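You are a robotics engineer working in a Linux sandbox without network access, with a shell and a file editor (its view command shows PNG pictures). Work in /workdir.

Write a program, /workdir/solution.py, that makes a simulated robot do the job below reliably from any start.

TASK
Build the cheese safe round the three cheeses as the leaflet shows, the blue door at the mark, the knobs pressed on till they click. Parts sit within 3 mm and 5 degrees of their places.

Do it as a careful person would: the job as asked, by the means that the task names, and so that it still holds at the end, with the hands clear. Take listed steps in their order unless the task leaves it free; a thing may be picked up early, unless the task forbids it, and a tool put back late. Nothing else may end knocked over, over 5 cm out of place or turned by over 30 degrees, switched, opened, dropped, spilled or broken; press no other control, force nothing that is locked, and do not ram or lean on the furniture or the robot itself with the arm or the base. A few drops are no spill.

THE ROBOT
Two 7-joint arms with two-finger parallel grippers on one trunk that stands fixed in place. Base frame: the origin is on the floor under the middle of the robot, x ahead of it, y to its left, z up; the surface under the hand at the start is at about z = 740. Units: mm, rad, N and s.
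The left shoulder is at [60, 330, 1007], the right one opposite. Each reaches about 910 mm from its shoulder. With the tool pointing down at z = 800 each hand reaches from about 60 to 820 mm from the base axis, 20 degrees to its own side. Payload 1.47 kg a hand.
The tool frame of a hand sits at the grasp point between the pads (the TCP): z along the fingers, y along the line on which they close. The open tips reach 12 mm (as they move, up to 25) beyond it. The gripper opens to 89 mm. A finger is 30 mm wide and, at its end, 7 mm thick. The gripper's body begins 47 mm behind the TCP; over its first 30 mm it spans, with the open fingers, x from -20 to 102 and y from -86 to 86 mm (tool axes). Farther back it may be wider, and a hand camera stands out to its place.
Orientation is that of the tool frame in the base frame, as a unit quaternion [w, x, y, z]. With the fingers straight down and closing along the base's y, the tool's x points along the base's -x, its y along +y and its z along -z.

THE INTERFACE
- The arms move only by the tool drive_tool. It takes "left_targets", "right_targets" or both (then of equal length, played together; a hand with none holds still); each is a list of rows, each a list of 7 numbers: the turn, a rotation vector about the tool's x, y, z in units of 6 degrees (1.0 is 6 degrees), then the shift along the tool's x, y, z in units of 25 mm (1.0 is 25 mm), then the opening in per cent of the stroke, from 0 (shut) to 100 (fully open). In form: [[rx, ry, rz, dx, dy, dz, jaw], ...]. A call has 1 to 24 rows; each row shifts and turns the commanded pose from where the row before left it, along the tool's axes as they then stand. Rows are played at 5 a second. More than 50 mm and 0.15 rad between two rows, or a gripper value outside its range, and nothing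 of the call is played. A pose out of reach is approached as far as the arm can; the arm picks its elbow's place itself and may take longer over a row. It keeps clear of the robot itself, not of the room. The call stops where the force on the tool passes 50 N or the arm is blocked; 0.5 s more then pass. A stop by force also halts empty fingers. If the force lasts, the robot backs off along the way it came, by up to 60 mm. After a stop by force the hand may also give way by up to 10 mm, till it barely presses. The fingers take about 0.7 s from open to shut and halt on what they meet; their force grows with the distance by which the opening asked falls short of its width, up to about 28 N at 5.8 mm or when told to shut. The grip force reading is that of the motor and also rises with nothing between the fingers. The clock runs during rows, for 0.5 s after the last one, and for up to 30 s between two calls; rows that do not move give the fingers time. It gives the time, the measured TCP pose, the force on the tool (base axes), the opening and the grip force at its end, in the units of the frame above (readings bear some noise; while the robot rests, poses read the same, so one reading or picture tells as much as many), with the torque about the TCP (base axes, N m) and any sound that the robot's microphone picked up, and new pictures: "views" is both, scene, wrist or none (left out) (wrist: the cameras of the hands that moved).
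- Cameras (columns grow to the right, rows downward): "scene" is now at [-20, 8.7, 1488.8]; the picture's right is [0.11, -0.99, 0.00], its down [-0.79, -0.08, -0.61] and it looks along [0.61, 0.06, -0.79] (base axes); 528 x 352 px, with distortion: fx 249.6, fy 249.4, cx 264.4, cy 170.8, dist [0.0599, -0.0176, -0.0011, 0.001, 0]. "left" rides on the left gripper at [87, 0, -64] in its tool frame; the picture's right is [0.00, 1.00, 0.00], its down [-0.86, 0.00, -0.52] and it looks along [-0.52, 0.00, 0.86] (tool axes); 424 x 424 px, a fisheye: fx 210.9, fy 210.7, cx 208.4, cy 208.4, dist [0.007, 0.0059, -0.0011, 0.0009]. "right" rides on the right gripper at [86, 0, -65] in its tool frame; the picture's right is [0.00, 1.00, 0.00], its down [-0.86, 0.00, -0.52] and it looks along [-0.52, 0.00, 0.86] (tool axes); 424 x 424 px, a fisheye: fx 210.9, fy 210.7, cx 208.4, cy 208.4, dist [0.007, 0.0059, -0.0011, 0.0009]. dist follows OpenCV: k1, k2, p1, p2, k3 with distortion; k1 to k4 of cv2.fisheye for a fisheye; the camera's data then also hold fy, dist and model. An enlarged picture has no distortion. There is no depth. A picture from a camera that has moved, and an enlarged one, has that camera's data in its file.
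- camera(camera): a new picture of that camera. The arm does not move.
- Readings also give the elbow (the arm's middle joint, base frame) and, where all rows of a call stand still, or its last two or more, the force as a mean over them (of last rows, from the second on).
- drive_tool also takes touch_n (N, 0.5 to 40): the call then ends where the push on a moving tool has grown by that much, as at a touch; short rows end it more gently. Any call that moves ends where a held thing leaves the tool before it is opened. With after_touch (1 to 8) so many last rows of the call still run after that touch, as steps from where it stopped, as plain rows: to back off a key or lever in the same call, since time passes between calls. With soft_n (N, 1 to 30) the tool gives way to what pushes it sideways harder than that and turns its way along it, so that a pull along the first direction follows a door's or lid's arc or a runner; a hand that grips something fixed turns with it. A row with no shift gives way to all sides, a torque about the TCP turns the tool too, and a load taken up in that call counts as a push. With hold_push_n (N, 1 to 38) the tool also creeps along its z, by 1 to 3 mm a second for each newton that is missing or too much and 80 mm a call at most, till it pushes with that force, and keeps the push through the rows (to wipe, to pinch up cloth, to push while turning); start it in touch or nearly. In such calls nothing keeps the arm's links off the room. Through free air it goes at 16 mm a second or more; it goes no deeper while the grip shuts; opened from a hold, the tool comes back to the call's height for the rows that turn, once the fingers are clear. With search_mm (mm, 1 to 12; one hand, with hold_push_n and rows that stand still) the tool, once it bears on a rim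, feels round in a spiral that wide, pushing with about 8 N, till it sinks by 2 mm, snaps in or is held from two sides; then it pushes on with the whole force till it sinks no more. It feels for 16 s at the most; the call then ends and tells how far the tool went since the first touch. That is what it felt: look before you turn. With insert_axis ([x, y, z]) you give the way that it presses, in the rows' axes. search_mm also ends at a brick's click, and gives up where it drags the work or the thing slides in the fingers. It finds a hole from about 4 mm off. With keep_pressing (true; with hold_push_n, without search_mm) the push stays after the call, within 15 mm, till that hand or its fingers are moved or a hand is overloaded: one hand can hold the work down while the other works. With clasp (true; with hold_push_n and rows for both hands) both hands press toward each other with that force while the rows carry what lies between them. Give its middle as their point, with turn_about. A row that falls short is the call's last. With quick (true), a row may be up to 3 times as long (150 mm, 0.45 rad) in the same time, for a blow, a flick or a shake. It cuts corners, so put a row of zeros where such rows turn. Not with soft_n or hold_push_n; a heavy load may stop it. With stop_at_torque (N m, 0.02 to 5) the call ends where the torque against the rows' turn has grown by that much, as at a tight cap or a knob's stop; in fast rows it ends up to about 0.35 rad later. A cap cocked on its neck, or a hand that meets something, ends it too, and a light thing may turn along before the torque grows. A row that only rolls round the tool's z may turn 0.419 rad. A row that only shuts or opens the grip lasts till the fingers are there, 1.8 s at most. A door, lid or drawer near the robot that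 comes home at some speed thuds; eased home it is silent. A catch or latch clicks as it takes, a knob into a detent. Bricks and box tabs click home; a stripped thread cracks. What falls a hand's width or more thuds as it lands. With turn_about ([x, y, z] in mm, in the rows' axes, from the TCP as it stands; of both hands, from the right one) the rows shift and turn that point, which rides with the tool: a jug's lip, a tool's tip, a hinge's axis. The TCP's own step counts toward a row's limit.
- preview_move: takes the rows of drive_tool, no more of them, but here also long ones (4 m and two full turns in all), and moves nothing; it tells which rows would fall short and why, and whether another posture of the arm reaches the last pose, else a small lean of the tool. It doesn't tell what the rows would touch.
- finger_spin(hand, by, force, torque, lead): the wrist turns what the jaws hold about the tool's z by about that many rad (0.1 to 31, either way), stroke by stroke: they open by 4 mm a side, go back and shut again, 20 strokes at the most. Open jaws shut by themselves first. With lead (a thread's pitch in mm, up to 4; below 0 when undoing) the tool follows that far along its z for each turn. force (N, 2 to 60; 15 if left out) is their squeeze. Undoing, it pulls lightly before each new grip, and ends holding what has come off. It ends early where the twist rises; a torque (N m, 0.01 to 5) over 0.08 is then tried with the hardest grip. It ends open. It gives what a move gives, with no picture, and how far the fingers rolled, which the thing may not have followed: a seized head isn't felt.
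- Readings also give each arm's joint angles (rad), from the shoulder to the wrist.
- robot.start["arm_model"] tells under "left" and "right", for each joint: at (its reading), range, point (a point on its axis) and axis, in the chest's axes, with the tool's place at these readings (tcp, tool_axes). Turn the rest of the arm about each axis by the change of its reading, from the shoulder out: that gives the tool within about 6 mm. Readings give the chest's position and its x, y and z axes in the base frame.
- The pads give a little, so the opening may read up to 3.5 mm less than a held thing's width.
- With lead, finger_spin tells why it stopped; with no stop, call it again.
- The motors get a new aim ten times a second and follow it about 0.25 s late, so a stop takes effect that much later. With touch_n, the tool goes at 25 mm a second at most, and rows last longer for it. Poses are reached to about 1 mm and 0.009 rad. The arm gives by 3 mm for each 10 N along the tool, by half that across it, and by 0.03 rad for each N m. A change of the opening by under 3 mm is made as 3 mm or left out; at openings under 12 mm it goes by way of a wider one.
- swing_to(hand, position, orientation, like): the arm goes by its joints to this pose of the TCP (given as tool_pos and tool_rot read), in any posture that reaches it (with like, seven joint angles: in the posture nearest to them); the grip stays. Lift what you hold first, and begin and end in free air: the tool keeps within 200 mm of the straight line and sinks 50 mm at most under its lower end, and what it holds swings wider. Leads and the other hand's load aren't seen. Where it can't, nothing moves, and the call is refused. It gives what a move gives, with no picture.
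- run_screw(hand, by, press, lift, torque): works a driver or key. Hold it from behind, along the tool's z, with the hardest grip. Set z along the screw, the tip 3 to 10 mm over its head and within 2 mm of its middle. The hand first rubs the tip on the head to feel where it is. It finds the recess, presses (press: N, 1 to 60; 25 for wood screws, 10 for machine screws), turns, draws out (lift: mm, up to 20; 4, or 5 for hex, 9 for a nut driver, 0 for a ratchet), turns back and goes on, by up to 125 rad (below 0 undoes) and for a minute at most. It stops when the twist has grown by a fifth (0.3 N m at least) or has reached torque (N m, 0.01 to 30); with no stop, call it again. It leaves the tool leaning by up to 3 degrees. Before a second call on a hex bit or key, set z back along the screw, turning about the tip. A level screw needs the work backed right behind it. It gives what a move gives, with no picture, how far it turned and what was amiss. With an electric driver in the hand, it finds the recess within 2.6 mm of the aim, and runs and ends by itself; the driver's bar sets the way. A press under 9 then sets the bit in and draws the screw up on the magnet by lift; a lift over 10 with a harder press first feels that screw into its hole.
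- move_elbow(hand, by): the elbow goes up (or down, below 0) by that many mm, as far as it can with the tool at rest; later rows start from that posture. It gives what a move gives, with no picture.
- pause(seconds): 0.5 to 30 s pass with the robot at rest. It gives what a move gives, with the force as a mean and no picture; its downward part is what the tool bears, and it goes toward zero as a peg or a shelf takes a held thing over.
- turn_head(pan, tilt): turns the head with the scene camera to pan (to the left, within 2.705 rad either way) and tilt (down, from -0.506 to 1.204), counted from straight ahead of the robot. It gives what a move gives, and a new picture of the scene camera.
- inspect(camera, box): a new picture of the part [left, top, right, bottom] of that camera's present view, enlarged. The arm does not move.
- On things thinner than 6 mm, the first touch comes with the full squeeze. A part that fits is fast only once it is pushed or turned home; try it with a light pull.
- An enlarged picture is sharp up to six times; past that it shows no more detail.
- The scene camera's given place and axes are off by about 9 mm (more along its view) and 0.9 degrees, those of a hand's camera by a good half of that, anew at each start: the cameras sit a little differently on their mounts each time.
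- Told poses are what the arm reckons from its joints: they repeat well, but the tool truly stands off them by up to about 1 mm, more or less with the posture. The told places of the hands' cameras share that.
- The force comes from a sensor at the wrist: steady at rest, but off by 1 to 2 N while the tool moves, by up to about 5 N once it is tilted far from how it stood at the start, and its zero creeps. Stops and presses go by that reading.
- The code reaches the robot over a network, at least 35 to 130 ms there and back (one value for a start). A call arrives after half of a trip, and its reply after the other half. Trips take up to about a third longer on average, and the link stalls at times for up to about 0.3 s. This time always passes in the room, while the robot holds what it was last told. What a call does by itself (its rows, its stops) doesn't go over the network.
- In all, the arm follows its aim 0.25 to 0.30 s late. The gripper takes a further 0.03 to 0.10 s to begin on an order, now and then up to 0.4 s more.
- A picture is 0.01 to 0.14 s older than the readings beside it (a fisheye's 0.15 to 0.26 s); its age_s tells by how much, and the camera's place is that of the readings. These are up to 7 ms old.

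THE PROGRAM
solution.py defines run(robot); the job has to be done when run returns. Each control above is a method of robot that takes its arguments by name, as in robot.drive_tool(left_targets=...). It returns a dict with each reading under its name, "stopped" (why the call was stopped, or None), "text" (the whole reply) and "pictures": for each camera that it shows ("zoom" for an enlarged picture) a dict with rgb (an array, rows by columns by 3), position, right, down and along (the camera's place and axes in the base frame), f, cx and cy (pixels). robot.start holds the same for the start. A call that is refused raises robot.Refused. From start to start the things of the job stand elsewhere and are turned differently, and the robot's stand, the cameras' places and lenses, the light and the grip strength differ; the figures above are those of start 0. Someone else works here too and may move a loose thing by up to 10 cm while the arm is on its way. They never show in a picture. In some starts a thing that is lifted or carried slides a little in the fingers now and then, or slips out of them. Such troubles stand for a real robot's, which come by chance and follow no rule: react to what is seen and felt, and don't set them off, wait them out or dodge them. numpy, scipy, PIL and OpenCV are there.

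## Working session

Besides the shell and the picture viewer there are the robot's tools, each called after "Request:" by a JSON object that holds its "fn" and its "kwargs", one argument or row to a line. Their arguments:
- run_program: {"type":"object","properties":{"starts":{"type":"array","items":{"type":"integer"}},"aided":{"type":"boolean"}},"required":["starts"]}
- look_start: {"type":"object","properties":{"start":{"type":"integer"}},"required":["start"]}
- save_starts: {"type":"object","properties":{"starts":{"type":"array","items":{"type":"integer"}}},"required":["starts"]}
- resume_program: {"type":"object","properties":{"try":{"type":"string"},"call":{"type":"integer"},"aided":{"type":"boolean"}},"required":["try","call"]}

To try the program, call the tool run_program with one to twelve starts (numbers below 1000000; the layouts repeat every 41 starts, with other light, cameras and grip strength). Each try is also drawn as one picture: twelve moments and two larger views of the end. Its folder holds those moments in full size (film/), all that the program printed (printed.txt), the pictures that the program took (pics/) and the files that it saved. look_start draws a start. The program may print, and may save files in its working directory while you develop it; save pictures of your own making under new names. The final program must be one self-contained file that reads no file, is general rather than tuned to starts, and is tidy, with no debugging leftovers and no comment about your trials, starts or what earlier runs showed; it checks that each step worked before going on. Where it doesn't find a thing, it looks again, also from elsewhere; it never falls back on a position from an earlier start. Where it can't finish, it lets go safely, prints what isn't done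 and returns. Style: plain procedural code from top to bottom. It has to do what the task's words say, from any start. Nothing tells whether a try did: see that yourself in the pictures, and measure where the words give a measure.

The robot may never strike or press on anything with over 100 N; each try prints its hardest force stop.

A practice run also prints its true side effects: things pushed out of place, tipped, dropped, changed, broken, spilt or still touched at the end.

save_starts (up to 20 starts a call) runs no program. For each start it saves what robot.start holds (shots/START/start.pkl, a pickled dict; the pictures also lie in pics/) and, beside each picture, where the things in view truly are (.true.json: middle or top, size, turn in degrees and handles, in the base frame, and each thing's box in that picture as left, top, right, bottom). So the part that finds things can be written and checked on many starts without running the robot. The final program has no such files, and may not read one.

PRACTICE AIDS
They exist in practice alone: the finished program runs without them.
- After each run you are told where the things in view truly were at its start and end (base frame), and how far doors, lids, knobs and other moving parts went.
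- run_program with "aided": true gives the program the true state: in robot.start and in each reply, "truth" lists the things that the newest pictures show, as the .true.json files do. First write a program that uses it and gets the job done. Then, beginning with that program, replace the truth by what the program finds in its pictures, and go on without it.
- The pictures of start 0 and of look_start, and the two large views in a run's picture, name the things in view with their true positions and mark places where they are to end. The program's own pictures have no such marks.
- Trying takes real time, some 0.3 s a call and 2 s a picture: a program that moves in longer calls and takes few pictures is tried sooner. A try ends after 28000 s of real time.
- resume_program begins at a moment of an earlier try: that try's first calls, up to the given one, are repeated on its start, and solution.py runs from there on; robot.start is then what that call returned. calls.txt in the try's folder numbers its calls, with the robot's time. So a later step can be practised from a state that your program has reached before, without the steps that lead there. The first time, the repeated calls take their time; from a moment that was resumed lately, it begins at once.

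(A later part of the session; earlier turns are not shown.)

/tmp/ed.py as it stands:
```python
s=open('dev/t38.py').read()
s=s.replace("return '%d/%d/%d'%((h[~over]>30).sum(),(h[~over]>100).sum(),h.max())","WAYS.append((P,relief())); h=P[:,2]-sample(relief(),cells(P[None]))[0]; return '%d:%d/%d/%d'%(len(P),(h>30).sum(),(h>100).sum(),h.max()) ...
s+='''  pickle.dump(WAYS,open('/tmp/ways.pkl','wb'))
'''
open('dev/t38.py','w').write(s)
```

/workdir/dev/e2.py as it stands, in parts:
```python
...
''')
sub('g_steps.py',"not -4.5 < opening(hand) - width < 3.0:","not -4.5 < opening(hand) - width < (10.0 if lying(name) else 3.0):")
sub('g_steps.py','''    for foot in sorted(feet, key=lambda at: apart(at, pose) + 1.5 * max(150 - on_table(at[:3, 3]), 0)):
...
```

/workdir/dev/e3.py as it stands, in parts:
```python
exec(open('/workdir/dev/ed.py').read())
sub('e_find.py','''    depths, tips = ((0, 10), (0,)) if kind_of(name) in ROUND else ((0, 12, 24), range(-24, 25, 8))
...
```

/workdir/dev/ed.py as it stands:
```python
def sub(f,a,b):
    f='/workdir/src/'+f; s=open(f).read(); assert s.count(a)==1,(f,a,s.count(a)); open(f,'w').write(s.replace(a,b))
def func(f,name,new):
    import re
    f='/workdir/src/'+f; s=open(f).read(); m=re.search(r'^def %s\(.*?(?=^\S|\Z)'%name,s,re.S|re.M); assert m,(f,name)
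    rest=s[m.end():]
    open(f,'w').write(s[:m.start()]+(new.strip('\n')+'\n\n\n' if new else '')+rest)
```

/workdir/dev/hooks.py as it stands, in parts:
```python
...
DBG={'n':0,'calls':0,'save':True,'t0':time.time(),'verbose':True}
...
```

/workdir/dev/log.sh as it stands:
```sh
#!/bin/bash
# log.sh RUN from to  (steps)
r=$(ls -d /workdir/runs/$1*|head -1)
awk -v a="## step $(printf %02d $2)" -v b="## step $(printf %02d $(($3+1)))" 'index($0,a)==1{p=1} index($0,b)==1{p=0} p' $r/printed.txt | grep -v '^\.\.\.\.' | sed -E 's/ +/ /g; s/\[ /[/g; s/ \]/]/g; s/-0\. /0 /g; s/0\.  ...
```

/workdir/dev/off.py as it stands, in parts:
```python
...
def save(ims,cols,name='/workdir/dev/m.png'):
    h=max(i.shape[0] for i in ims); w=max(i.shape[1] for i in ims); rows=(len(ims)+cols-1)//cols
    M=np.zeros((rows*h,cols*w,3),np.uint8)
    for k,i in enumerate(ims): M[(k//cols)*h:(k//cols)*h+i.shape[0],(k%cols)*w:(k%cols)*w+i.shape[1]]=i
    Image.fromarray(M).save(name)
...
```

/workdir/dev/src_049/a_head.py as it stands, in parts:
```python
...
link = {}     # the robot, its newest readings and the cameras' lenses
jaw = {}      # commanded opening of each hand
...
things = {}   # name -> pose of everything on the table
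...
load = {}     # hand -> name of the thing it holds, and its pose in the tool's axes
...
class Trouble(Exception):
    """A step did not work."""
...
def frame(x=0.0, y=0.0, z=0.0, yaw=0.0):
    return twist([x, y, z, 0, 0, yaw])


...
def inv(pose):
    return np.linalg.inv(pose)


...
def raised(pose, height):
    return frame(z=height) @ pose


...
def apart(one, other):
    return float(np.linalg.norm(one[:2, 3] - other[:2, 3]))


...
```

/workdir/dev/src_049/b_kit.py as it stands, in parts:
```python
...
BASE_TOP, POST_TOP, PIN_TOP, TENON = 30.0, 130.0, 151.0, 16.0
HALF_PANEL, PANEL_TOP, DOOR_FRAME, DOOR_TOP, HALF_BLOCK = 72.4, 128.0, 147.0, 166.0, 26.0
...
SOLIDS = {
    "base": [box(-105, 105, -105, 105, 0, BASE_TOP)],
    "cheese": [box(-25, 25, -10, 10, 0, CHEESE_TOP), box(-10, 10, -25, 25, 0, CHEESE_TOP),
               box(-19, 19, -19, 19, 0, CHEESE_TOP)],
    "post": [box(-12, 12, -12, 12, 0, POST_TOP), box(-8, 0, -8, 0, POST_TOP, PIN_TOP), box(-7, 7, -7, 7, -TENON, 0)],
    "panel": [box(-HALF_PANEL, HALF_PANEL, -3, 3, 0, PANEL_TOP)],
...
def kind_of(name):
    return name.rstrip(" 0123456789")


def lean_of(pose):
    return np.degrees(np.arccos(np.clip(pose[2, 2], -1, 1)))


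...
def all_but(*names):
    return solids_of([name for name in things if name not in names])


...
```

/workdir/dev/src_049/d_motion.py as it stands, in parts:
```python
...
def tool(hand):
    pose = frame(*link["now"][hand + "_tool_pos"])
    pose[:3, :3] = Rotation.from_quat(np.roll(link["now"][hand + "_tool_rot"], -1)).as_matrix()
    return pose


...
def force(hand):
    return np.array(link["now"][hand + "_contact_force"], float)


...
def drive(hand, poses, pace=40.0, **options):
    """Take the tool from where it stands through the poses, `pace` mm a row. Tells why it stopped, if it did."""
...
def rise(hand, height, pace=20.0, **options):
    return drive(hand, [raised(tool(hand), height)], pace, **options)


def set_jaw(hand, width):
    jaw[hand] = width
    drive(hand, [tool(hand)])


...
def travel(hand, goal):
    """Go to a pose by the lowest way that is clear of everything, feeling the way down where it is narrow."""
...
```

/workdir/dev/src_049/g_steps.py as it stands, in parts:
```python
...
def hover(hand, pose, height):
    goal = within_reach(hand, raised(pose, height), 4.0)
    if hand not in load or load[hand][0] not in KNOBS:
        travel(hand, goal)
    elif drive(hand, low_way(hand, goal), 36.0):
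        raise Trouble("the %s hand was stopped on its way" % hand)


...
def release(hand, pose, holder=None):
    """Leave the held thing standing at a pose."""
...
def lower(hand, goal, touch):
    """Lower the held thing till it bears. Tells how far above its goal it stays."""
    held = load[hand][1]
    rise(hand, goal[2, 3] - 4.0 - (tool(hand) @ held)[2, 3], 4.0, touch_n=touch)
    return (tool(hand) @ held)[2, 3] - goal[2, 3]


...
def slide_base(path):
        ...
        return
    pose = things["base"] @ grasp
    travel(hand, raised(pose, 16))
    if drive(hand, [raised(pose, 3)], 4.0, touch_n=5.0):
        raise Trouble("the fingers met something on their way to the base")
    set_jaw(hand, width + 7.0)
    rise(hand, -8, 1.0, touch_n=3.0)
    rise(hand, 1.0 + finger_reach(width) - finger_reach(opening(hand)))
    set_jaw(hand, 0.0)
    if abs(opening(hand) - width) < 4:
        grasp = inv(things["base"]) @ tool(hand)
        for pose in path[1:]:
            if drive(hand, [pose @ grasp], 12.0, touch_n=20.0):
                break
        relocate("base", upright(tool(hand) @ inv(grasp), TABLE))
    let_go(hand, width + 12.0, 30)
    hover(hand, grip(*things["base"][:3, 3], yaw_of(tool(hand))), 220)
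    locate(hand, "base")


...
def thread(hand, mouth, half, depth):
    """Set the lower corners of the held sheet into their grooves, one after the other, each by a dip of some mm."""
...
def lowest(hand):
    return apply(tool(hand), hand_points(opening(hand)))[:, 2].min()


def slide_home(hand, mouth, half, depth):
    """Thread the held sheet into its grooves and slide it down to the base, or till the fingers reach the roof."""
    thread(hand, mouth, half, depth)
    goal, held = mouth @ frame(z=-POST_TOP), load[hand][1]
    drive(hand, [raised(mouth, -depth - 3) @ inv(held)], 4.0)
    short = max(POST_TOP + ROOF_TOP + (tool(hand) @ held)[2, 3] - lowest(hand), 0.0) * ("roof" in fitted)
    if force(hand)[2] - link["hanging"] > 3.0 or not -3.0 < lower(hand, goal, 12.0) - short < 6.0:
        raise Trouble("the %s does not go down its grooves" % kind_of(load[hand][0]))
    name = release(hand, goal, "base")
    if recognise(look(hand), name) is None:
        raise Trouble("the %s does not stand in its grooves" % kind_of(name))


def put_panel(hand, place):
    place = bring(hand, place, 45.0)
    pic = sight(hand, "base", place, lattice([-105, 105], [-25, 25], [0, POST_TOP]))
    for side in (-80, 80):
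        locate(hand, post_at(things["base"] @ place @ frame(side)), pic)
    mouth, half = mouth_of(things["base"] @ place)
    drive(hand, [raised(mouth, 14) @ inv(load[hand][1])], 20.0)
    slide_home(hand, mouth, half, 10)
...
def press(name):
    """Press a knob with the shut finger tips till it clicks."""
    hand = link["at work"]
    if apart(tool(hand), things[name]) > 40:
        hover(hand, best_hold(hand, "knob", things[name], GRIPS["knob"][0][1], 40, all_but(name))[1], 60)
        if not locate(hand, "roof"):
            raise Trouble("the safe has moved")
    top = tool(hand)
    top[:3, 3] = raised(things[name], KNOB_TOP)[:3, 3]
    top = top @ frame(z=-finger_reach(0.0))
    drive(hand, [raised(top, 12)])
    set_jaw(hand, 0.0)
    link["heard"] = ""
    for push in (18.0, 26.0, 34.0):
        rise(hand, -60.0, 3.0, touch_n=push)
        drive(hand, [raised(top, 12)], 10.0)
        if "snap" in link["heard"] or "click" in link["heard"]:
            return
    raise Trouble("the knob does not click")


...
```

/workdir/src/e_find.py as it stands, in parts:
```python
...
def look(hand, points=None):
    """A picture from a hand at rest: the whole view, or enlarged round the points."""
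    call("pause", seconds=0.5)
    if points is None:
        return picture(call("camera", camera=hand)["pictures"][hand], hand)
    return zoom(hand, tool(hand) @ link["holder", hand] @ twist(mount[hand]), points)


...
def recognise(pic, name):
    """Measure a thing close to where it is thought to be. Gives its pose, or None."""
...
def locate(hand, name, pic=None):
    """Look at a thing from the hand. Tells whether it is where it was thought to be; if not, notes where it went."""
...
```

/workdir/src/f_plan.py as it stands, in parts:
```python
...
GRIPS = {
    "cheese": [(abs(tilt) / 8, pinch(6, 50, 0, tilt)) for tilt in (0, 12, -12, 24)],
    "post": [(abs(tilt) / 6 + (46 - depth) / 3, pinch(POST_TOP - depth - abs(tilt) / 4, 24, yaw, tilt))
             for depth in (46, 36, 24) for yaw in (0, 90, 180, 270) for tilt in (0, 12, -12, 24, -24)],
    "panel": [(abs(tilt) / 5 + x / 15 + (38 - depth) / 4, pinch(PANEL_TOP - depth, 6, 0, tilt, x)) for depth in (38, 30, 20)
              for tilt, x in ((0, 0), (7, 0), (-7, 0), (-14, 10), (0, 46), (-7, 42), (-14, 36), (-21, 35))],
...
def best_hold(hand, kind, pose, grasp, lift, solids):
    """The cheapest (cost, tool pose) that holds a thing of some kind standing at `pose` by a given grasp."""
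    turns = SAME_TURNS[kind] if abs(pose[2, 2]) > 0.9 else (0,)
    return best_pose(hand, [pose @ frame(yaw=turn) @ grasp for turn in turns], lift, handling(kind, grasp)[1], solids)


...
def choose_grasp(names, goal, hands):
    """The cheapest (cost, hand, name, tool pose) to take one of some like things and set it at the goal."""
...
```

```bash
cd /workdir && W=200 dev/log.sh 049_start56 12 12 | grep -v "fit#" | head -50; sed -n '339,343p' runs/049_start32/calls.txt | cut -c1-600; grep -h "lower t=.*12.0\]" runs/04[49]_*/printed.txt | sed -E 's/.*-> (\S+) +pos.*F (\[[^]]*\]).*/\1/' | tr '\n' ' '
```

```text
## step 12 install panel
 [381] grasp cost 12.3 left panel 3 at [642.26 291.43 746.] tilt 7
 [389] set_jaw t=658.6 ['left', 0.0] -> pos [647.7 335.9 863.7] F [-0.9 -0.6 2.5] w 5.9 g 24.3 
 [393] head#260 panel 3 slid [-4.14 1.66 24.53 -0.35 7.05 0.17] merit 0.83 
 [396] edge#261 panel 3 slid [-0.22 0.66 0 -0.21 0 -0.25] merit 0.89 
 mouth [-0.56 -0.21 130 0 0 0.29] half 72.95
 [400] settle t=680.2 ['left'] -> pos [558.9 117. 1054.2] F [0.3 -0.3 0.1] w 5.9 g 23.8 miss [0.57 0.17 -0.3] rot [-0.08 -0.03 -0.11]
 [410] dip t=689.2 ['left', 10.0] -> True pos [559.1 116.9 1044.3] F [0 -0.2 -0.6] w 5.9 g 24.3 
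 [412] settle t=691.0 ['left'] -> pos [556.1 116.7 1043.2] F [0 -0.7 -0.4] w 5.9 g 24.5 miss [0.17 0.21 -0.46] rot [-0.1 0.36 -0.11]
 [422] dip t=699.8 ['left', 10.0] -> True pos [556.3 117.1 1033.] F [0.2 -0.8 0.1] w 5.9 g 23.8 
 [425] lower t=708.9 ['left', 12.0] -> -3.7 pos [566.9 118.8 907.] F [2.7 0.1 1.] w 5.9 g 24.2 
!! [425] t=708.9 TROUBLE ('the panel does not go down its grooves',) in slide_home < put_panel < install < persist < persist < build
 [428] head#267 panel 3 slid [-0.98 1.13 1.54 0.1 4.22 0.41] merit 0.95 
 [431] edge#268 panel 3 slid [0.02 0.76 0 -0.06 0 -0.27] merit 0.86 
 mouth [-0.31 0.01 130 0 0 0.15] half 72.88
 [435] settle t=728.2 ['left'] -> pos [559. 117.1 1055.4] F [0.2 -0.7 -0.2] w 5.9 g 23.8 miss [-0.54 0.14 -0.5] rot [0 -0.12 -0.]
 [445] dip t=737.1 ['left', 10.0] -> True pos [559.1 116.9 1045.3] F [-0.1 -0.7 0.1] w 5.9 g 24.0 
 [453] settle t=744.2 ['left'] -> pos [556.9 117. 1043.] F [0 -0.7 -0.4] w 5.9 g 24.6 miss [-0.32 0.5 1.02] rot [-0.01 0.27 -0.]
 [463] dip t=753.1 ['left', 10.0] -> True pos [556.9 116.7 1033.8] F [0.3 -0.2 -0.3] w 5.9 g 24.2 
 [466] lower t=762.2 ['left', 12.0] -> -3.8 pos [568.4 119. 907.9] F [1.1 -0.1 0.] w 5.9 g 24.4 
!! [466] t=762.2 TROUBLE ('the panel does not go down its grooves',) in slide_home < put_panel < install < persist < persist < build
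 [469] head#274 panel 3 slid [-3.97 -0.47 -0.27 -0.15 4.89 0.44] merit 0.81 
 [472] edge#275 panel 3 slid [0.09 0 0 -0.12 0 -0.07] merit 0.89 
 [475] settle t=782.5 ['left'] -> pos [648.5 341.7 921.4] F [0.7 -0.3 0.] w 5.9 g 24.3 miss [0.04 0.17 -0.47] rot [-0.28 -0.36 0.27]
 [485] dip t=791.3 ['left', 10.0] -> True pos [648.5 341.7 911.7] F [0.4 -0.6 0.3] w 5.9 g 23.8 
 [493] settle t=798.4 ['left'] -> pos [647.5 338.5 910.8] F [0.2 -0.6 0.2] w 5.9 g 24.2 miss [-0.47 0.18 -0.25] rot [0.23 0.17 0.23]
 [503] dip t=807.3 ['left', 10.0] -> True pos [647.5 338.9 901.5] F [0.2 -0.2 0.4] w 5.9 g 24.3 
 [504] lower t=808.8 ['left', 8.0] -> 0.21 pos [648.6 342.2 889.8] F [0.6 3.6 6.] w 5.9 g 24.0 
 [505] set_jaw t=810.2 ['left', 22.0] -> pos [648.2 342.6 889.3] F [0.3 -0.4 0.4] w 21.8 g 0.1 
 [515] grasp cost 12.4 left panel 3 at [642.06 291.83 746.] tilt 7
 [523] set_jaw t=835.9 ['left', 0.0] -> pos [647.9 331.5 864.1] F [-1. -0.6 3.7] w 5.9 g 24.1 
 [527] head#310 panel 3 slid [0.08 -0.67 0.24 -0.39 0.17 0.21] merit 0.95 
 [530] edge#311 panel 3 slid [0.06 0.61 0 -0.03 0 0.17] merit 0.92 
 mouth [-0.12 0.17 130 0 0 0.07] half 72.86
 [541] settle t=863.1 ['left'] -> pos [548. 114.5 1030.6] F [0.2 -0.4 0.] w 5.9 g 23.6 miss [-0.78 -0.55 0.45] rot [-0.17 0.07 0.33]
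 [551] dip t=872.0 ['left', 10.0] -> True pos [547.9 114.4 1020.5] F [0.2 0.1 0.2] w 5.9 g 23.8 
 [556] settle t=876.4 ['left'] -> pos [546.9 114.9 1020.1] F [0.3 0.1 0.3] w 5.9 g 24.1 miss [-0.11 -0.33 -0.1] rot [0.29 0.07 -0.19]
 [566] dip t=885.4 ['left', 10.0] -> True pos [546.9 115. 1010.1] F [0.4 -0.7 0.7] w 5.9 g 24.0 
 [569] lower t=894.2 ['left', 12.0] -> -0.58 pos [557. 115.4 887.8] F [-3. 0.2 9.2] w 5.9 g 24.0 
 [570] set_jaw t=895.7 ['left', 22.0] -> pos [557. 115.7 887.9] F [0.7 -0.4 0.3] w 21.8 g 0.2 
== 12: call 573 t=898.2 real 1672 q [-0.12 0.4 0.59]
339 556.2 s drive_tool
340 557.4 s drive_tool
341 562.9 s drive_tool
342 565.1 s drive_tool
343 568.3 s drive_tool
0.1 -1.78 0.26 10.61 -0.32 0.2 -0.04 10.64 -0.4 0.17 -0.01 8.9 -0.18 -0.36 -0.49 10.88 0.2 0.64 0.88 5.42 30.57 18.14 14.86 -0.76 -0.27 -1.17 9.76 -0.5 -0.16 -0.41 10.45 -0.04 -0.45 -0.5 10.37 -0.1 0.0 -0.59 10.24 0.25 -0.96 -0.89 10.93 -0.46 6.7 -1.52 -0.8 9.16 -0.17 -0.0 -0.45 10.01 -0.83 0.66 0.59 7.17 -0.87 3.99 -0.8 10.1 -0.6 -0.3 -0.61 0.41 -0.1 0.94 -0.48 10.31 -0.61 -0.2 -0.52 10.47 -0.1 -0.37 0.02 -0.27 -1.48 -0.35 -0.33 0.7 -0.78 -2.38 -3.7 -3.8 -0.58 -0.73 
```

```bash
cd /workdir && python - <<'EOF'
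exec(open('/workdir/dev/off.py').read())
ims=[np.array(Image.open(f'/workdir/runs/049_start56/fit{n}.jpg')) for n in (260,267,274,261)]
save(ims,2)
EOF
grep -h "head#.*panel" runs/04[49]_*/printed.txt | awk '{gsub(/\[|\]/," "); if ($8>4 || $8<-4 || $10>2 || $10<-2) print}' | cut -c1-120
```

```text
   373  head#291 panel 3 slid  -1.66 -0.06  0.09  0.03  3.74 -0.08  merit 0.95 
   512  head#341 panel 1 slid  -5.81  0.52  1.85  0.12 -2.78 -0.23  merit 0.92 
   550  head#344 panel 1 slid   6.18  1.62 -4.45  0.5   0.15  0.29  merit 0.92 
   825  head#425 panel 1 slid  -3.4   0.61 -0.23 -0.07 -5.41 -0.31  merit 0.91 
   318  head#214 panel 2 slid  -0.54  0.67  7.76  0.04  0.09 -0.28  merit 0.94 
   345  head#268 panel 2 slid   1.25  0.01 -2.   -0.05 -3.87  0.5   merit 0.95 
   402  head#361 panel 1 slid  1.02 0.18 6.18 0.15 1.64 0.16  merit 0.93 
   452  head#375 panel 3 slid   3.23  0.12 24.22 -0.32 -0.17  0.52  merit 0.88 
   322  head#230 panel 2 slid   0.34  0.47  5.26 -0.09  0.28  0.3   merit 0.96 
   393  head#260 panel 3 slid  -4.14  1.66 24.53 -0.35  7.05  0.17  merit 0.83 
   428  head#267 panel 3 slid  -0.98  1.13  1.54  0.1   4.22  0.41  merit 0.95 
   469  head#274 panel 3 slid  -3.97 -0.47 -0.27 -0.15  4.89  0.44  merit 0.81 
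```

View /workdir/dev/m.png

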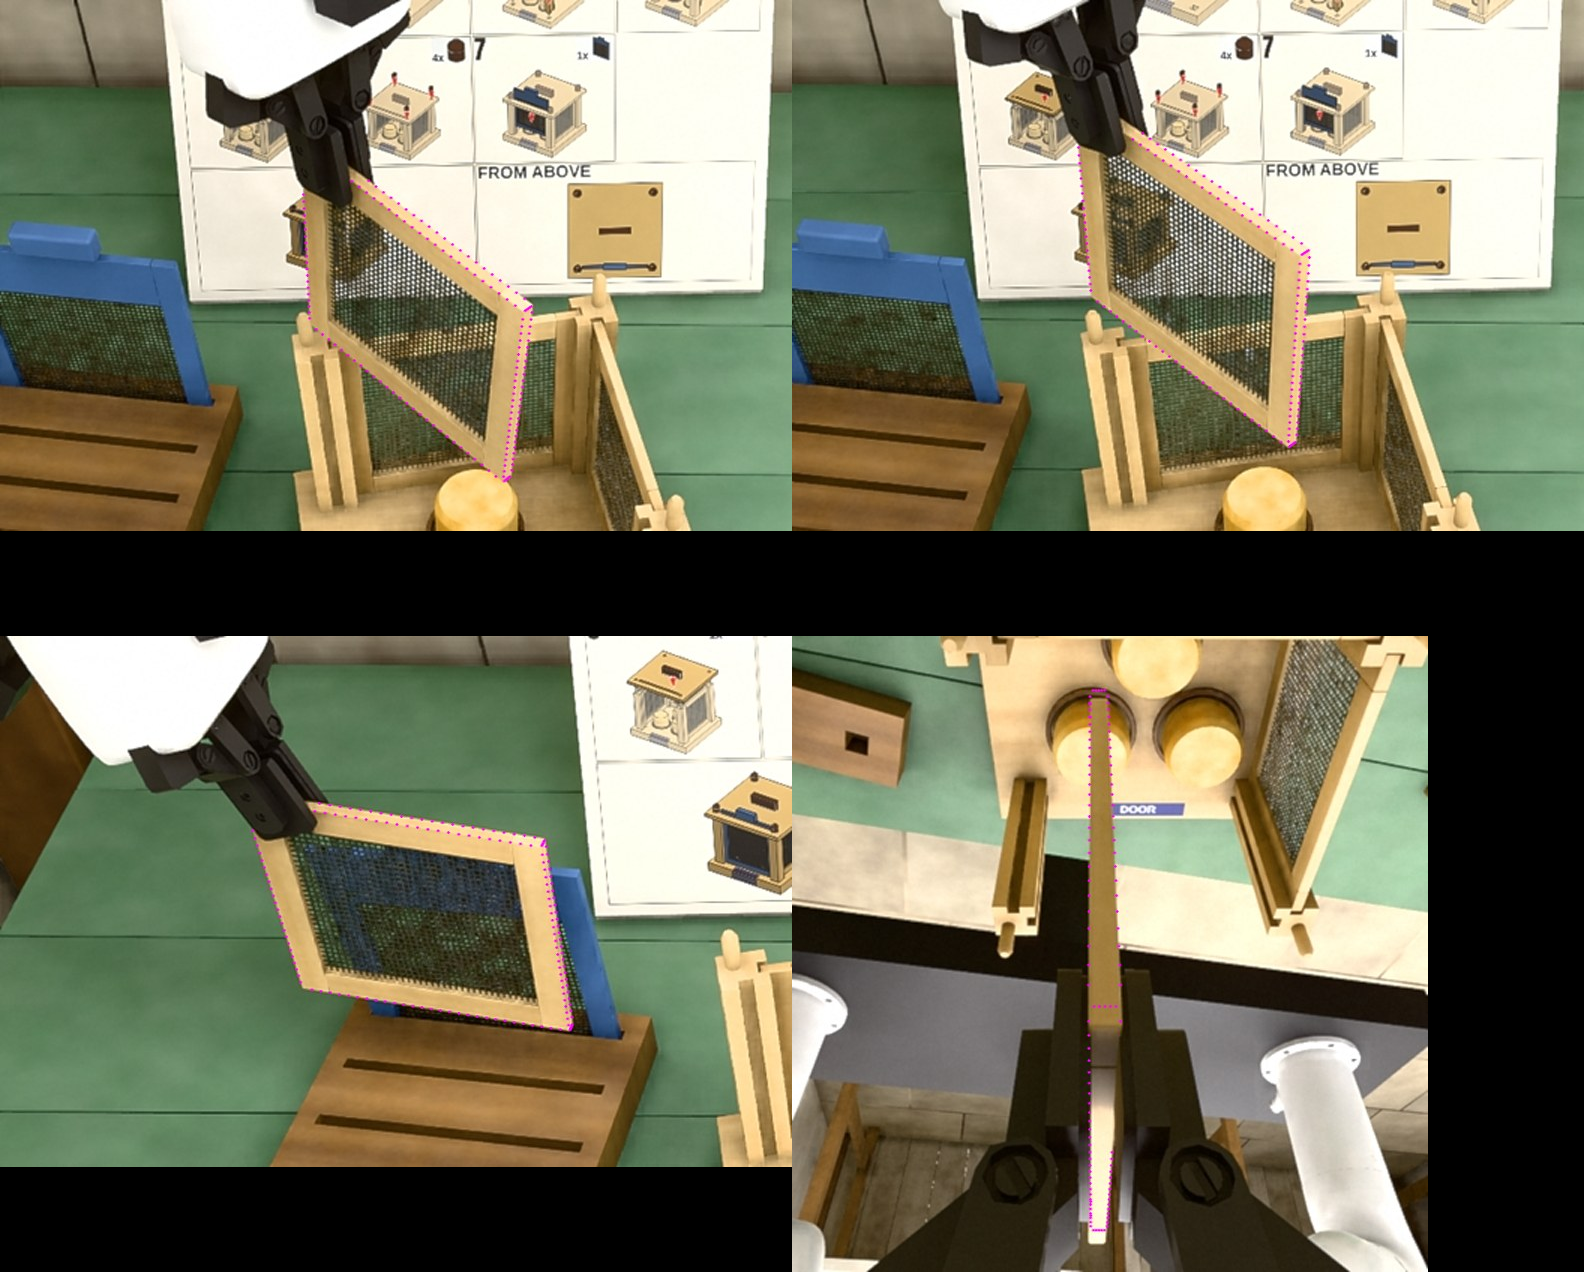

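```bash
cd /workdir && W=220 dev/log.sh 049_start35 14 21 | grep -v "fit#" | sed -n '1,200p' | grep -B22 -A16 "does not click" | cut -c1-200; echo; W=220 dev/log.sh 044_start27 14 21 | grep -v "fit#" | grep -B12 -A8 "does not click" | cut -c1-200
```

```text
 [572] grasp cost 8.3 right knob 3 at [504. -264. 740.] tilt 12
 [579] set_jaw t=927.3 ['right', 17.0] -> pos [500.7 -265.1 770.6] F [-0.2 -0.1 -0.2] w 18.9 g 17.9 
 [583] hand#408 knob 3 slid [-0.64 0.83 -0.57 -0.09 0 0.02] merit 0.98 
 [586] settle t=936.6 ['right'] -> pos [442.1 -175.7 954.6] F [-0.2 0 -0.3] w 18.9 g 15.2 miss [0.43 -0.11 -0.41] rot [0.04 0.16 -0.11]
 [587] lower t=938.3 ['right', 4.0] -> 1.21 pos [442.7 -175.7 941.4] F [-0.4 0 -0.1] w 18.9 g 14.1 
 [588] set_jaw t=939.3 ['right', 42.0] -> pos [442.7 -175.6 941.4] F [-0.2 0 -0.5] w 41.9 g 0.2 
== 18: call 589 t=940.6 real 1660 q [0.25 -0.35 0.09]
## step 19 g
 [591] set_jaw t=942.6 ['right', 0.0] -> pos [441.4 -177.3 966.9] F [-0.4 0.1 -0.3] w 0.0 g 22.3 
 [592] drive_tool t=945.3 stopped=stopped in row 10 (right hand): the force on the tool changed by as much as was asked; the commanded pose now lies on the row's line, as far along as ['heard: snap']
 [593] press t=946.3 ['knob 3'] -> 
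== 19: call 593 t=946.3 real 1670 q [0.26 -0.34 0.08]
## step 20 install knob
 [593] grasp cost 6.6 right knob 4 at [540 -252. 740.] tilt 12
 [599] set_jaw t=959.0 ['right', 17.0] -> pos [540.8 -255.6 770.9] F [-0.1 -0.2 -0.2] w 18.9 g 17.6 
 [603] hand#413 knob 4 slid [-0.27 0.5 0.36 0.18 0 -0.03] merit 0.99 
 [606] settle t=968.7 ['right'] -> pos [448.3 -5. 955.3] F [-0.1 -0.2 -0.4] w 18.9 g 15.2 miss [-0.17 -0.4 -0.11] rot [0.24 -0.07 0.11]
 [607] lower t=970.4 ['right', 4.0] -> 0.59 pos [448.6 -5.2 941.8] F [-0.4 -0.3 -0.5] w 18.9 g 14.5 
 [608] set_jaw t=971.4 ['right', 42.0] -> pos [448.6 -5.2 941.9] F [-0.4 -0.1 -0.2] w 41.9 g 0.0 
== 20: call 609 t=972.6 real 1714 q [0.33 0.28 0.37]
## step 21 g
 [611] set_jaw t=974.6 ['right', 0.0] -> pos [449.3 -6.3 966.9] F [-0.4 -0.3 -0.1] w 0.0 g 18.3 
!! [617] t=985.8 TROUBLE ('the knob does not click',) in press < g < persist < persist < build < run
 [631] set_jaw t=1002.8 ['right', 0.0] -> pos [443.3 -5.8 966.8] F [-0.3 -0.5 -0.4] w 0.0 g 18.1 
 [632] drive_tool t=1005.3 stopped=stopped in row 9 (right hand): the force on the tool changed by as much as was asked; the commanded pose now lies on the row's line, as far along as t ['heard: snap'
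 [633] press t=1006.3 ['knob 4'] -> 
== 21: call 633 t=1006.3 real 1778 q [0.02 0.14 0.72]

 [507] press t=786.8 ['knob 1'] -> 
== 19: call 507 t=786.8 real 1361 q [0.27 -0.28 0.13]
## step 20 install knob
 [507] grasp cost 6.7 right knob 4 at [480 72. 740.] tilt 12
 [513] set_jaw t=798.7 ['right', 17.0] -> pos [480.7 77.5 769.7] F [-0.4 0 0.3] w 18.9 g 18.4 
 [518] hand#273 knob 4 slid [-0.84 -0.77 0.38 -0.19 0 0.05] merit 0.92 
 [521] settle t=810.8 ['right'] -> pos [415.6 -4.1 953.5] F [-0.3 0.1 0.3] w 18.9 g 18.6 miss [-0.03 0.2 0.4] rot [0.05 -0.24 -0.06]
 [522] lower t=812.7 ['right', 4.0] -> 0.91 pos [416.3 -3.5 940.8] F [-0.2 -0.3 -0.1] w 18.9 g 18.3 
 [523] set_jaw t=814.0 ['right', 42.0] -> pos [415.3 -3.5 941.] F [-0.1 -0.2 0.2] w 41.6 g 0.0 
== 20: call 524 t=815.2 real 1411 q [0.46 0.21 0.34]
## step 21 g
 [526] set_jaw t=817.8 ['right', 0.0] -> pos [415.1 -2.9 967.] F [-0.5 -0.2 0.] w 0.0 g 19.4 
!! [532] t=829.3 TROUBLE ('the knob does not click',) in press < g < persist < persist < build < run
 [547] set_jaw t=847.7 ['right', 0.0] -> pos [414.5 -8. 967.] F [-0.5 -0.4 0.1] w 0.0 g 19.7 
 [548] drive_tool t=850.2 stopped=stopped in row 9 (right hand): the force on the tool changed by as much as was asked; the commanded pose now lies on the row's line, as far along as t ['heard: snap']
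 [549] press t=851.2 ['knob 4'] -> 
== 21: call 549 t=851.2 real 1481 q [0.02 0.04 0.73]
```

```bash
cd /workdir && cat > /tmp/e1.py <<'EOF'
exec(open('/workdir/dev/ed.py').read())
sub('g_steps.py','goal[2, 3] - 4.0 - (tool(hand) @ held)[2, 3]','goal[2, 3] - 10.0 - (tool(hand) @ held)[2, 3]')
func('g_steps.py','slide_home','''
def slide_home(hand, mouth, half, depth):
    """Thread the held sheet into its grooves and slide it down, to the base or till the fingers reach the roof.
    Then let go, and feel with the shut finger tips that it stands on the base."""
    thread(hand, mouth, half, depth)
    goal, (name, held) = mouth @ frame(z=-POST_TOP), load[hand]
    drive(hand, [raised(mouth, -depth - 3) @ inv(held)], 4.0)
    if force(hand)[2] - link["hanging"] > 3.0 or not -8.0 < lower(hand, goal, 12.0) < 40.0:
        raise Trouble("the %s does not go down its grooves" % kind_of(name))
    release(hand, goal, "base")
    if recognise(look(hand), name) is None:
        raise Trouble("the %s does not stand in its grooves" % kind_of(name))
    set_jaw(hand, 0.0)
    top = goal[2, 3] + SOLIDS[kind_of(name)][-1][1, 2]
    rise(hand, top - 5.0 - lowest(hand), 4.0, touch_n=6.0)
    proud = lowest(hand) - top
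    rise(hand, 40.0)
    if abs(proud) > 3.5:
        raise Trouble("the %s does not stand on the base" % kind_of(name))
''')
sub('g_steps.py','''    set_jaw(hand, 0.0)
    rise(hand, things["door"][2, 3] + DOOR_TOP - 5.0 - lowest(hand), 4.0, touch_n=6.0)
    proud = lowest(hand) - things["door"][2, 3] - DOOR_TOP
    rise(hand, 40.0)
    if abs(proud) > 3.5:
        raise Trouble("the door does not stand on the base")
''','')
sub('g_steps.py','''    """Press a knob with the shut finger tips till it clicks."""
    hand = link["at work"]
    if apart(tool(hand), things[name]) > 40:
        hover(hand, best_hold(hand, "knob", things[name], GRIPS["knob"][0][1], 40, all_but(name))[1], 60)
        if not locate(hand, "roof"):
            raise Trouble("the safe has moved")
    top = tool(hand)
''','''    """Press a knob with the shut finger tips, as upright as the arm allows, till it clicks."""
    hand = link["at work"]
    away, top = apart(tool(hand), things[name]) > 40, choose_grasp([name], None, (hand,))[3]
    if top is None:
        raise Trouble("the %s hand does not reach the knob" % hand)
    if away:
        hover(hand, top, 60)
        if not locate(hand, "roof"):
            raise Trouble("the safe has moved")
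''')
EOF
python /tmp/e1.py; sed -n '/^def press/,/^def put_door/p' src/g_steps.py; grep -h "lower t=.*12.0\]" runs/049_start3[267]/printed.txt | cut -c1-120; W=200 dev/log.sh 049_start40 22 22 | grep -v "fit#" | tail -22
```

```text
def press(name):
    """Press a knob with the shut finger tips, as upright as the arm allows, till it clicks."""
    hand = link["at work"]
    away, top = apart(tool(hand), things[name]) > 40, choose_grasp([name], None, (hand,))[3]
    if top is None:
        raise Trouble("the %s hand does not reach the knob" % hand)
    if away:
        hover(hand, top, 60)
        if not locate(hand, "roof"):
            raise Trouble("the safe has moved")
    top[:3, 3] = raised(things[name], KNOB_TOP)[:3, 3]
    top = top @ frame(z=-finger_reach(0.0))
    drive(hand, [raised(top, 12)])
    set_jaw(hand, 0.0)
    link["heard"] = ""
    for push in (18.0, 26.0, 34.0):
        rise(hand, -60.0, 3.0, touch_n=push)
        drive(hand, [raised(top, 12)], 10.0)
        if "snap" in link["heard"] or "click" in link["heard"]:
            return
    raise Trouble("the knob does not click")


def put_door(hand, place):
  [292] lower t=499.4 ['left', 12.0] -> -0.46 pos [554.1 -29.1 893. ] F [0.6 0.5 5. ] w 5.9 g 24.6 
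  [342] lower t=565.1 ['left', 12.0] -> 6.7 pos [547.8 131.5 892.2] F [ 1.7 -0.2 -2.3] w 5.9 g 25.7 
  [384] lower t=616.0 ['left', 12.0] -> -1.52 pos [542.  130.7 884.2] F [1.1 0.1 4.9] w 5.9 g 25.0 
  [433] lower t=680.0 ['left', 12.0] -> -0.8 pos [472.8   1.5 886.9] F [-1.5  1.5  7.3] w 5.9 g 25.4 
  [605] lower t=943.8 ['left', 12.0] -> 9.16 pos [627.9  61.5 938. ] F [-0.8  0.1  1.4] w 13.6 g 25.6 
  [297] lower t=522.0 ['left', 12.0] -> -0.87 pos [610.4  49.8 893. ] F [-1.3  1.8  4. ] w 6.1 g 27.3 
  [349] lower t=592.3 ['left', 12.0] -> 3.99 pos [532.3 -29.4 888.8] F [-5.3  1.8 10.2] w 6.1 g 26.9 
  [426] lower t=687.8 ['left', 12.0] -> -0.8 pos [573.9 131.4 886.5] F [-0.1  0.6  6.9] w 6.1 g 27.5 
  [627] lower t=1008.5 ['left', 12.0] -> 10.1 pos [450.4  49.4 935.1] F [-0.3  0.3  0. ] w 13.4 g 27.7 
  [295] lower t=486.2 ['left', 12.0] -> -0.6 pos [ 527.4 -111.   885.1] F [-0.2  1.1  5.4] w 5.9 g 26.9 
  [350] lower t=553.2 ['left', 12.0] -> -0.3 pos [530.3  49.8 884.3] F [-1.6  1.   5.5] w 5.9 g 27.1 
  [407] lower t=624.1 ['left', 12.0] -> -0.61 pos [450.2 -74.2 887.3] F [-0.7  1.7  6.1] w 5.9 g 26.6 
  [581] lower t=886.6 ['left', 12.0] -> 0.41 pos [605.2 -30.1 943.8] F [-1.   2.3  6.2] w 51.9 g 27.9 
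 [550] grasp cost 21.8 left door at [792.93 217.43 746.] tilt 16
 [557] follow panel rack False [733.73 238.91] -> [733.73 238.91]
!! [557] t=877.7 TROUBLE ('the door is not where it was',) in locate < pick_up < install < persist < persist < build
 [566] grasp cost 21.8 left door at [793.02 217.59 746.] tilt 16
 [574] set_jaw t=901.5 ['left', 0.0] -> pos [794.6 217. 920.9] F [-0.9 0 0.9] w 52.1 g 27.6 
 [579] hand#385 door slid [-0.61 -0.06 0.37 0.02 1.49 -0.27] merit 0.89 
 [590] settle t=924.8 ['left'] -> pos [520.2 125.1 1089.7] F [-0.5 0.2 0.] w 52.1 g 27.5 miss [-0.08 0.37 0.84] rot [-0.1 0.27 -0.04]
 [595] dip t=928.7 ['left', 5.0] -> True pos [520.2 124. 1085.1] F [-0.8 0.4 -0.3] w 52.1 g 27.7 
 [602] settle t=934.2 ['left'] -> pos [519.5 125.2 1084.9] F [-0.4 -0.1 -0.2] w 52.1 g 27.5 miss [-0.28 -0.03 -0.16] rot [0.06 -0.06 0.03]
 [607] dip t=938.1 ['left', 5.0] -> True pos [520.2 125.5 1080.1] F [-0.5 -0.3 0.1] w 52.1 g 27.8 
 mouth [-1.77 -0.22 130 0 0 0.77] half 72.95
 [609] settle t=939.7 ['left'] -> pos [523. 125.6 1080.3] F [-1.2 0.2 0.] w 52.1 g 27.3 miss [0.14 0.15 0.12] rot [0.08 0.16 0.]
 [614] dip t=943.6 ['left', 5.0] -> True pos [523. 124.6 1075.2] F [-1.1 0.6 -0.2] w 52.1 g 27.9 
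 [617] settle t=946.0 ['left'] -> pos [521.2 125.5 1074.] F [-0.9 0.4 0.3] w 52.1 g 28.0 miss [-0.19 0.09 0.42] rot [0.09 0.17 0.02]
 [622] dip t=949.9 ['left', 5.0] -> True pos [521.2 125. 1068.9] F [-0.7 0.1 -0.2] w 52.1 g 28.0 
 [625] lower t=958.8 ['left', 12.0] -> -0.27 pos [530.3 125.5 945.] F [-1.4 0.2 5.7] w 52.1 g 28.0 
 [626] set_jaw t=960.2 ['left', 70.0] -> pos [530.2 125.6 945.1] F [-0.8 0.2 0.5] w 70.0 g 0.1 
 [630] set_jaw t=963.7 ['left', 0.0] -> pos [529.9 125.7 977.9] F [-0.5 0.8 0.3] w 0.0 g 21.4 
 [631] drive_tool t=965.5 stopped=stopped in row 5 (left hand): the force on the tool changed by as much as was asked; the commanded pose now lies on the row's line, as far along as th []
== 22: call 632 t=966.6 real 1783 q [-0.3 0.07 0.63]
base 527.9,42.2,-180.0 | post rack 523.7,386.4,-84.0 | panel rack 733.9,238.7,-109.8 | leaflet 894.0,60.0,-95.0 | cheese 2 527.9,10.7,0.0 | cheese 1 564.3,73.7,0.0 | cheese 3 491.5,73.7,-45.0 | post 1
== end 974.7 real 1793 fitted 16 troubles [(525, 'the door is not where it was'), (541, 'the door is not where it was'), (557, 'the door is not where it was')]
```

```bash
cd /workdir && cat > /tmp/e1.py <<'EOF'
exec(open('/workdir/dev/ed.py').read())
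func('g_steps.py','slide_home','''
def slide_home(hand, mouth, half, depth):
    """Thread the held sheet into its grooves and slide it down, to the base or till the fingers reach the roof.
    Then let go, and push it home with the shut finger tips."""
    thread(hand, mouth, half, depth)
    goal, (name, held) = mouth @ frame(z=-POST_TOP), load[hand]
    drive(hand, [raised(mouth, -depth - 3) @ inv(held)], 4.0)
    if force(hand)[2] - link["hanging"] > 3.0 or not -8.0 < lower(hand, goal, 12.0) < 40.0:
        raise Trouble("the %s does not go down its grooves" % kind_of(name))
    release(hand, goal, "base")
    wide, top = jaw[hand], goal[2, 3] + SOLIDS[kind_of(name)][-1][1, 2]
    set_jaw(hand, 0.0)
    rise(hand, top - 5.0 - lowest(hand), 4.0, touch_n=6.0)
    proud = lowest(hand) - top
    rise(hand, 20.0)
    set_jaw(hand, wide)
    if abs(proud) > 3.5 or recognise(look(hand), name) is None:
        raise Trouble("the %s does not stand in its grooves" % kind_of(name))
''')
sub('g_steps.py','''    drive(hand, [raised(top, 12)])
    set_jaw(hand, 0.0)
    link["heard"]''','''    travel(hand, raised(top, 12))
    set_jaw(hand, 0.0)
    link["heard"]''')
EOF
python /tmp/e1.py; cat >> dev/hooks.py <<'EOF'
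_rise=rise
def rise(hand,height,pace=20.0,**o):
    r=_rise(hand,height,pace,**o)
    if o.get('touch_n')==6.0: print(f"  [{DBG['calls']}] pushed: lowest {lowest(hand):.1f} F {force(hand)} tilt {180-lean_of(tool(hand)):.0f}")
    return r
EOF
dev/build.sh dev; rm -rf dev/src_050; cp -r src dev/src_050
```

```text
2094 solution.py
```

Request:
{"fn": "run_program", "kwargs": {
  "starts": [75,77,81,91,61,62,63,64,65,66,67,71]
}}

```text
start 75: the program ran to its end; ended at 1256 s after 848 calls; force stops 0; side effects: none; picture: runs/050_start75/film.png
truly, at the start (base frame, mm): cheese safe base middle [780.0, -2.0, 757.0], turned -77.0 degrees; small round cheese middle [564.0, -227.0, 758.0], turned 56.0 degrees; small round cheese middle [564.0, -319.0, 758.0], turned -74.0 degrees; small round cheese middle [650.0, -570.0, 758.0], turned -8.0 degrees; grooved post middle [554.0, 361.0, 831.0], turned -79.0 degrees; grooved post middle [565.0, 302.0, 831.0], turned -79.0 degrees; grooved post middle [577.0, 243.0, 831.0], turned 101.0 degrees; grooved post middle [588.0, 184.0, 831.0], turned 11.0 degrees; gauze panel middle [701.0, 254.0, 810.0], turned -65.0 degrees; gauze panel middle [739.0, 272.0, 810.0], turned -65.0 degrees; gauze panel middle [777.0, 290.0, 810.0], turned -65.0 degrees; sliding door panel middle [817.0, 308.0, 829.0], turned -65.0 degrees; cheese safe roof middle [758.0, -338.0, 757.0], turned 103.0 degrees; post knob middle [569.0, 35.0, 750.0], turned -7.0 degrees; post knob middle [612.0, 31.0, 750.0], turned -105.0 degrees; post knob middle [601.0, -122.0, 750.0], turned -44.0 degrees
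truly, at the end (base frame, mm): cheese safe base middle [598.0, 8.0, 757.0], turned 0.0 degrees; small round cheese middle [635.0, -23.0, 788.0], turned 56.0 degrees; small round cheese middle [563.0, -22.0, 788.0], turned -73.0 degrees; small round cheese middle [599.0, 41.0, 788.0], turned 36.0 degrees; grooved post middle [518.0, 89.0, 837.0], turned -90.0 degrees; grooved post middle [517.0, -71.0, 837.0], turned 0.0 degrees; grooved post middle [678.0, -72.0, 837.0], turned 90.0 degrees; gauze panel middle [678.0, 9.0, 834.0], turned -90.0 degrees; gauze panel middle [517.0, 10.0, 834.0], turned -90.0 degrees; sliding door panel middle [597.0, -72.0, 853.0], turned 179.0 degrees; cheese safe roof middle [597.0, 8.0, 917.0], turned 0.0 degrees; post knob middle [513.0, -75.0, 921.0], turned -27.0 degrees; post knob middle [682.0, 92.0, 921.0], turned -72.0 degrees; post knob middle [514.0, 93.0, 921.0], turned -80.0 degrees; post knob middle [682.0, -76.0, 921.0], turned -119.0 degrees
........................................................................................................................................................................................................................................................................................................................................................................................................................
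.......................................................................................................................................................................................................................................................................................................................................................................................................................................................................................................................................................................................................................................................................................................................................................................................................................................................................................................................................................................................................................................
.......................................................................................................................................................................................................................................................................................................................................................................................................................................................................................................................................................................................................................................................................................................................................................................................................................................................................................................................................................................................................................................
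== end 1256.1 real 2217 fitted 16 troubles [(212, 'the base does not slide to its place')]

start 77: the program ran to its end; ended at 937 s after 604 calls; force stops 0; side effects: none; picture: runs/050_start77/film.png
truly, at the start (base frame, mm): cheese safe base middle [680.0, 20.0, 757.0], turned -78.0 degrees; small round cheese middle [673.0, -193.0, 758.0], turned 117.0 degrees; small round cheese middle [518.0, -155.0, 758.0], turned -160.0 degrees; small round cheese middle [508.0, -265.0, 758.0], turned -117.0 degrees; grooved post middle [458.0, 432.0, 831.0], turned -86.0 degrees; grooved post middle [462.0, 372.0, 831.0], turned -86.0 degrees; grooved post middle [466.0, 312.0, 831.0], turned 94.0 degrees; grooved post middle [470.0, 252.0, 831.0], turned 4.0 degrees; gauze panel middle [573.0, 293.0, 810.0], turned -96.0 degrees; gauze panel middle [614.0, 288.0, 810.0], turned -96.0 degrees; gauze panel middle [656.0, 284.0, 810.0], turned -96.0 degrees; sliding door panel middle [700.0, 279.0, 829.0], turned -96.0 degrees; cheese safe roof middle [757.0, -390.0, 757.0], turned 74.0 degrees; post knob middle [495.0, 81.0, 750.0], turned 47.0 degrees; post knob middle [476.0, 39.0, 750.0], turned -125.0 degrees; post knob middle [510.0, -87.0, 750.0], turned -124.0 degrees
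truly, at the end (base frame, mm): cheese safe base middle [530.0, 50.0, 757.0], turned -90.0 degrees; small round cheese middle [500.0, 14.0, 788.0], turned 117.0 degrees; small round cheese middle [562.0, 50.0, 788.0], turned -160.0 degrees; grooved post middle [611.0, -30.0, 837.0], turned 90.0 degrees; grooved post middle [449.0, 130.0, 838.0], turned -90.0 degrees; grooved post middle [450.0, -30.0, 837.0], turned 0.0 degrees; gauze panel middle [611.0, 50.0, 834.0], turned -90.0 degrees; gauze panel middle [531.0, -31.0, 834.0], turned 0.0 degrees; gauze panel middle [530.0, 130.0, 834.0], turned 180.0 degrees; sliding door panel middle [449.0, 50.0, 853.0], turned -90.0 degrees; cheese safe roof middle [530.0, 50.0, 917.0], turned -90.0 degrees; post knob middle [445.0, 134.0, 921.0], turned 43.0 degrees; post knob middle [446.0, -34.0, 921.0], turned -137.0 degrees; post knob middle [614.0, 134.0, 921.0], turned -135.0 degrees; post knob middle [615.0, -34.0, 921.0], turned -165.0 degrees; post holder middle [464.0, 342.0, 752.0], turned -86.0 degrees
....................................................................................................................................................................................................................................................................................................................................................................................................................................................................
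.......................................................................................................................................................................................................................................................................................................................................................................................................................................................................................................................................................................................................................................................................................................................................................................................................................................................................................................................................................................................................................................
.......................................................................................................................................................................................................................................................................................................................................................................................................................................................................................................................................................................................................................................................................................................................................................................................................................................................................................................................................................................................................................................
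== end 937.1 real 1780 fitted 16 troubles None

start 81: the program ran to its end; ended at 918 s after 578 calls; force stops 0; side effects: none; picture: runs/050_start81/film.png
truly, at the start (base frame, mm): cheese safe base middle [672.0, -23.0, 757.0], turned 177.0 degrees; small round cheese middle [534.0, -238.0, 758.0], turned 36.0 degrees; small round cheese middle [448.0, -285.0, 758.0], turned 53.0 degrees; small round cheese middle [550.0, -345.0, 758.0], turned 22.0 degrees; grooved post middle [516.0, 477.0, 831.0], turned -84.0 degrees; grooved post middle [522.0, 417.0, 831.0], turned -84.0 degrees; grooved post middle [528.0, 357.0, 831.0], turned 96.0 degrees; grooved post middle [535.0, 298.0, 831.0], turned 6.0 degrees; gauze panel middle [676.0, 261.0, 810.0], turned -110.0 degrees; gauze panel middle [715.0, 246.0, 810.0], turned -110.0 degrees; gauze panel middle [755.0, 232.0, 810.0], turned -110.0 degrees; sliding door panel middle [796.0, 217.0, 829.0], turned -110.0 degrees; cheese safe roof middle [808.0, -316.0, 757.0], turned 115.0 degrees; post knob middle [436.0, 145.0, 750.0], turned 47.0 degrees; post knob middle [475.0, 58.0, 750.0], turned -93.0 degrees; post knob middle [498.0, -24.0, 750.0], turned 45.0 degrees
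truly, at the end (base frame, mm): cheese safe base middle [530.0, 41.0, 757.0], turned -180.0 degrees; small round cheese middle [531.0, 9.0, 788.0], turned 37.0 degrees; small round cheese middle [567.0, 73.0, 788.0], turned 54.0 degrees; small round cheese middle [494.0, 72.0, 788.0], turned -23.0 degrees; grooved post middle [611.0, -39.0, 837.0], turned 90.0 degrees; grooved post middle [610.0, 121.0, 837.0], turned -179.0 degrees; grooved post middle [450.0, 120.0, 838.0], turned -90.0 degrees; grooved post middle [450.0, -40.0, 837.0], turned 0.0 degrees; gauze panel middle [610.0, 41.0, 834.0], turned -90.0 degrees; gauze panel middle [531.0, -39.0, 834.0], turned 0.0 degrees; gauze panel middle [450.0, 40.0, 834.0], turned -90.0 degrees; sliding door panel middle [530.0, 121.0, 853.0], turned -180.0 degrees; cheese safe roof middle [530.0, 41.0, 917.0], turned -180.0 degrees; post knob middle [614.0, 125.0, 921.0], turned 41.0 degrees; post knob middle [446.0, 124.0, 921.0], turned -99.0 degrees; post knob middle [446.0, -44.0, 921.0], turned 25.0 degrees
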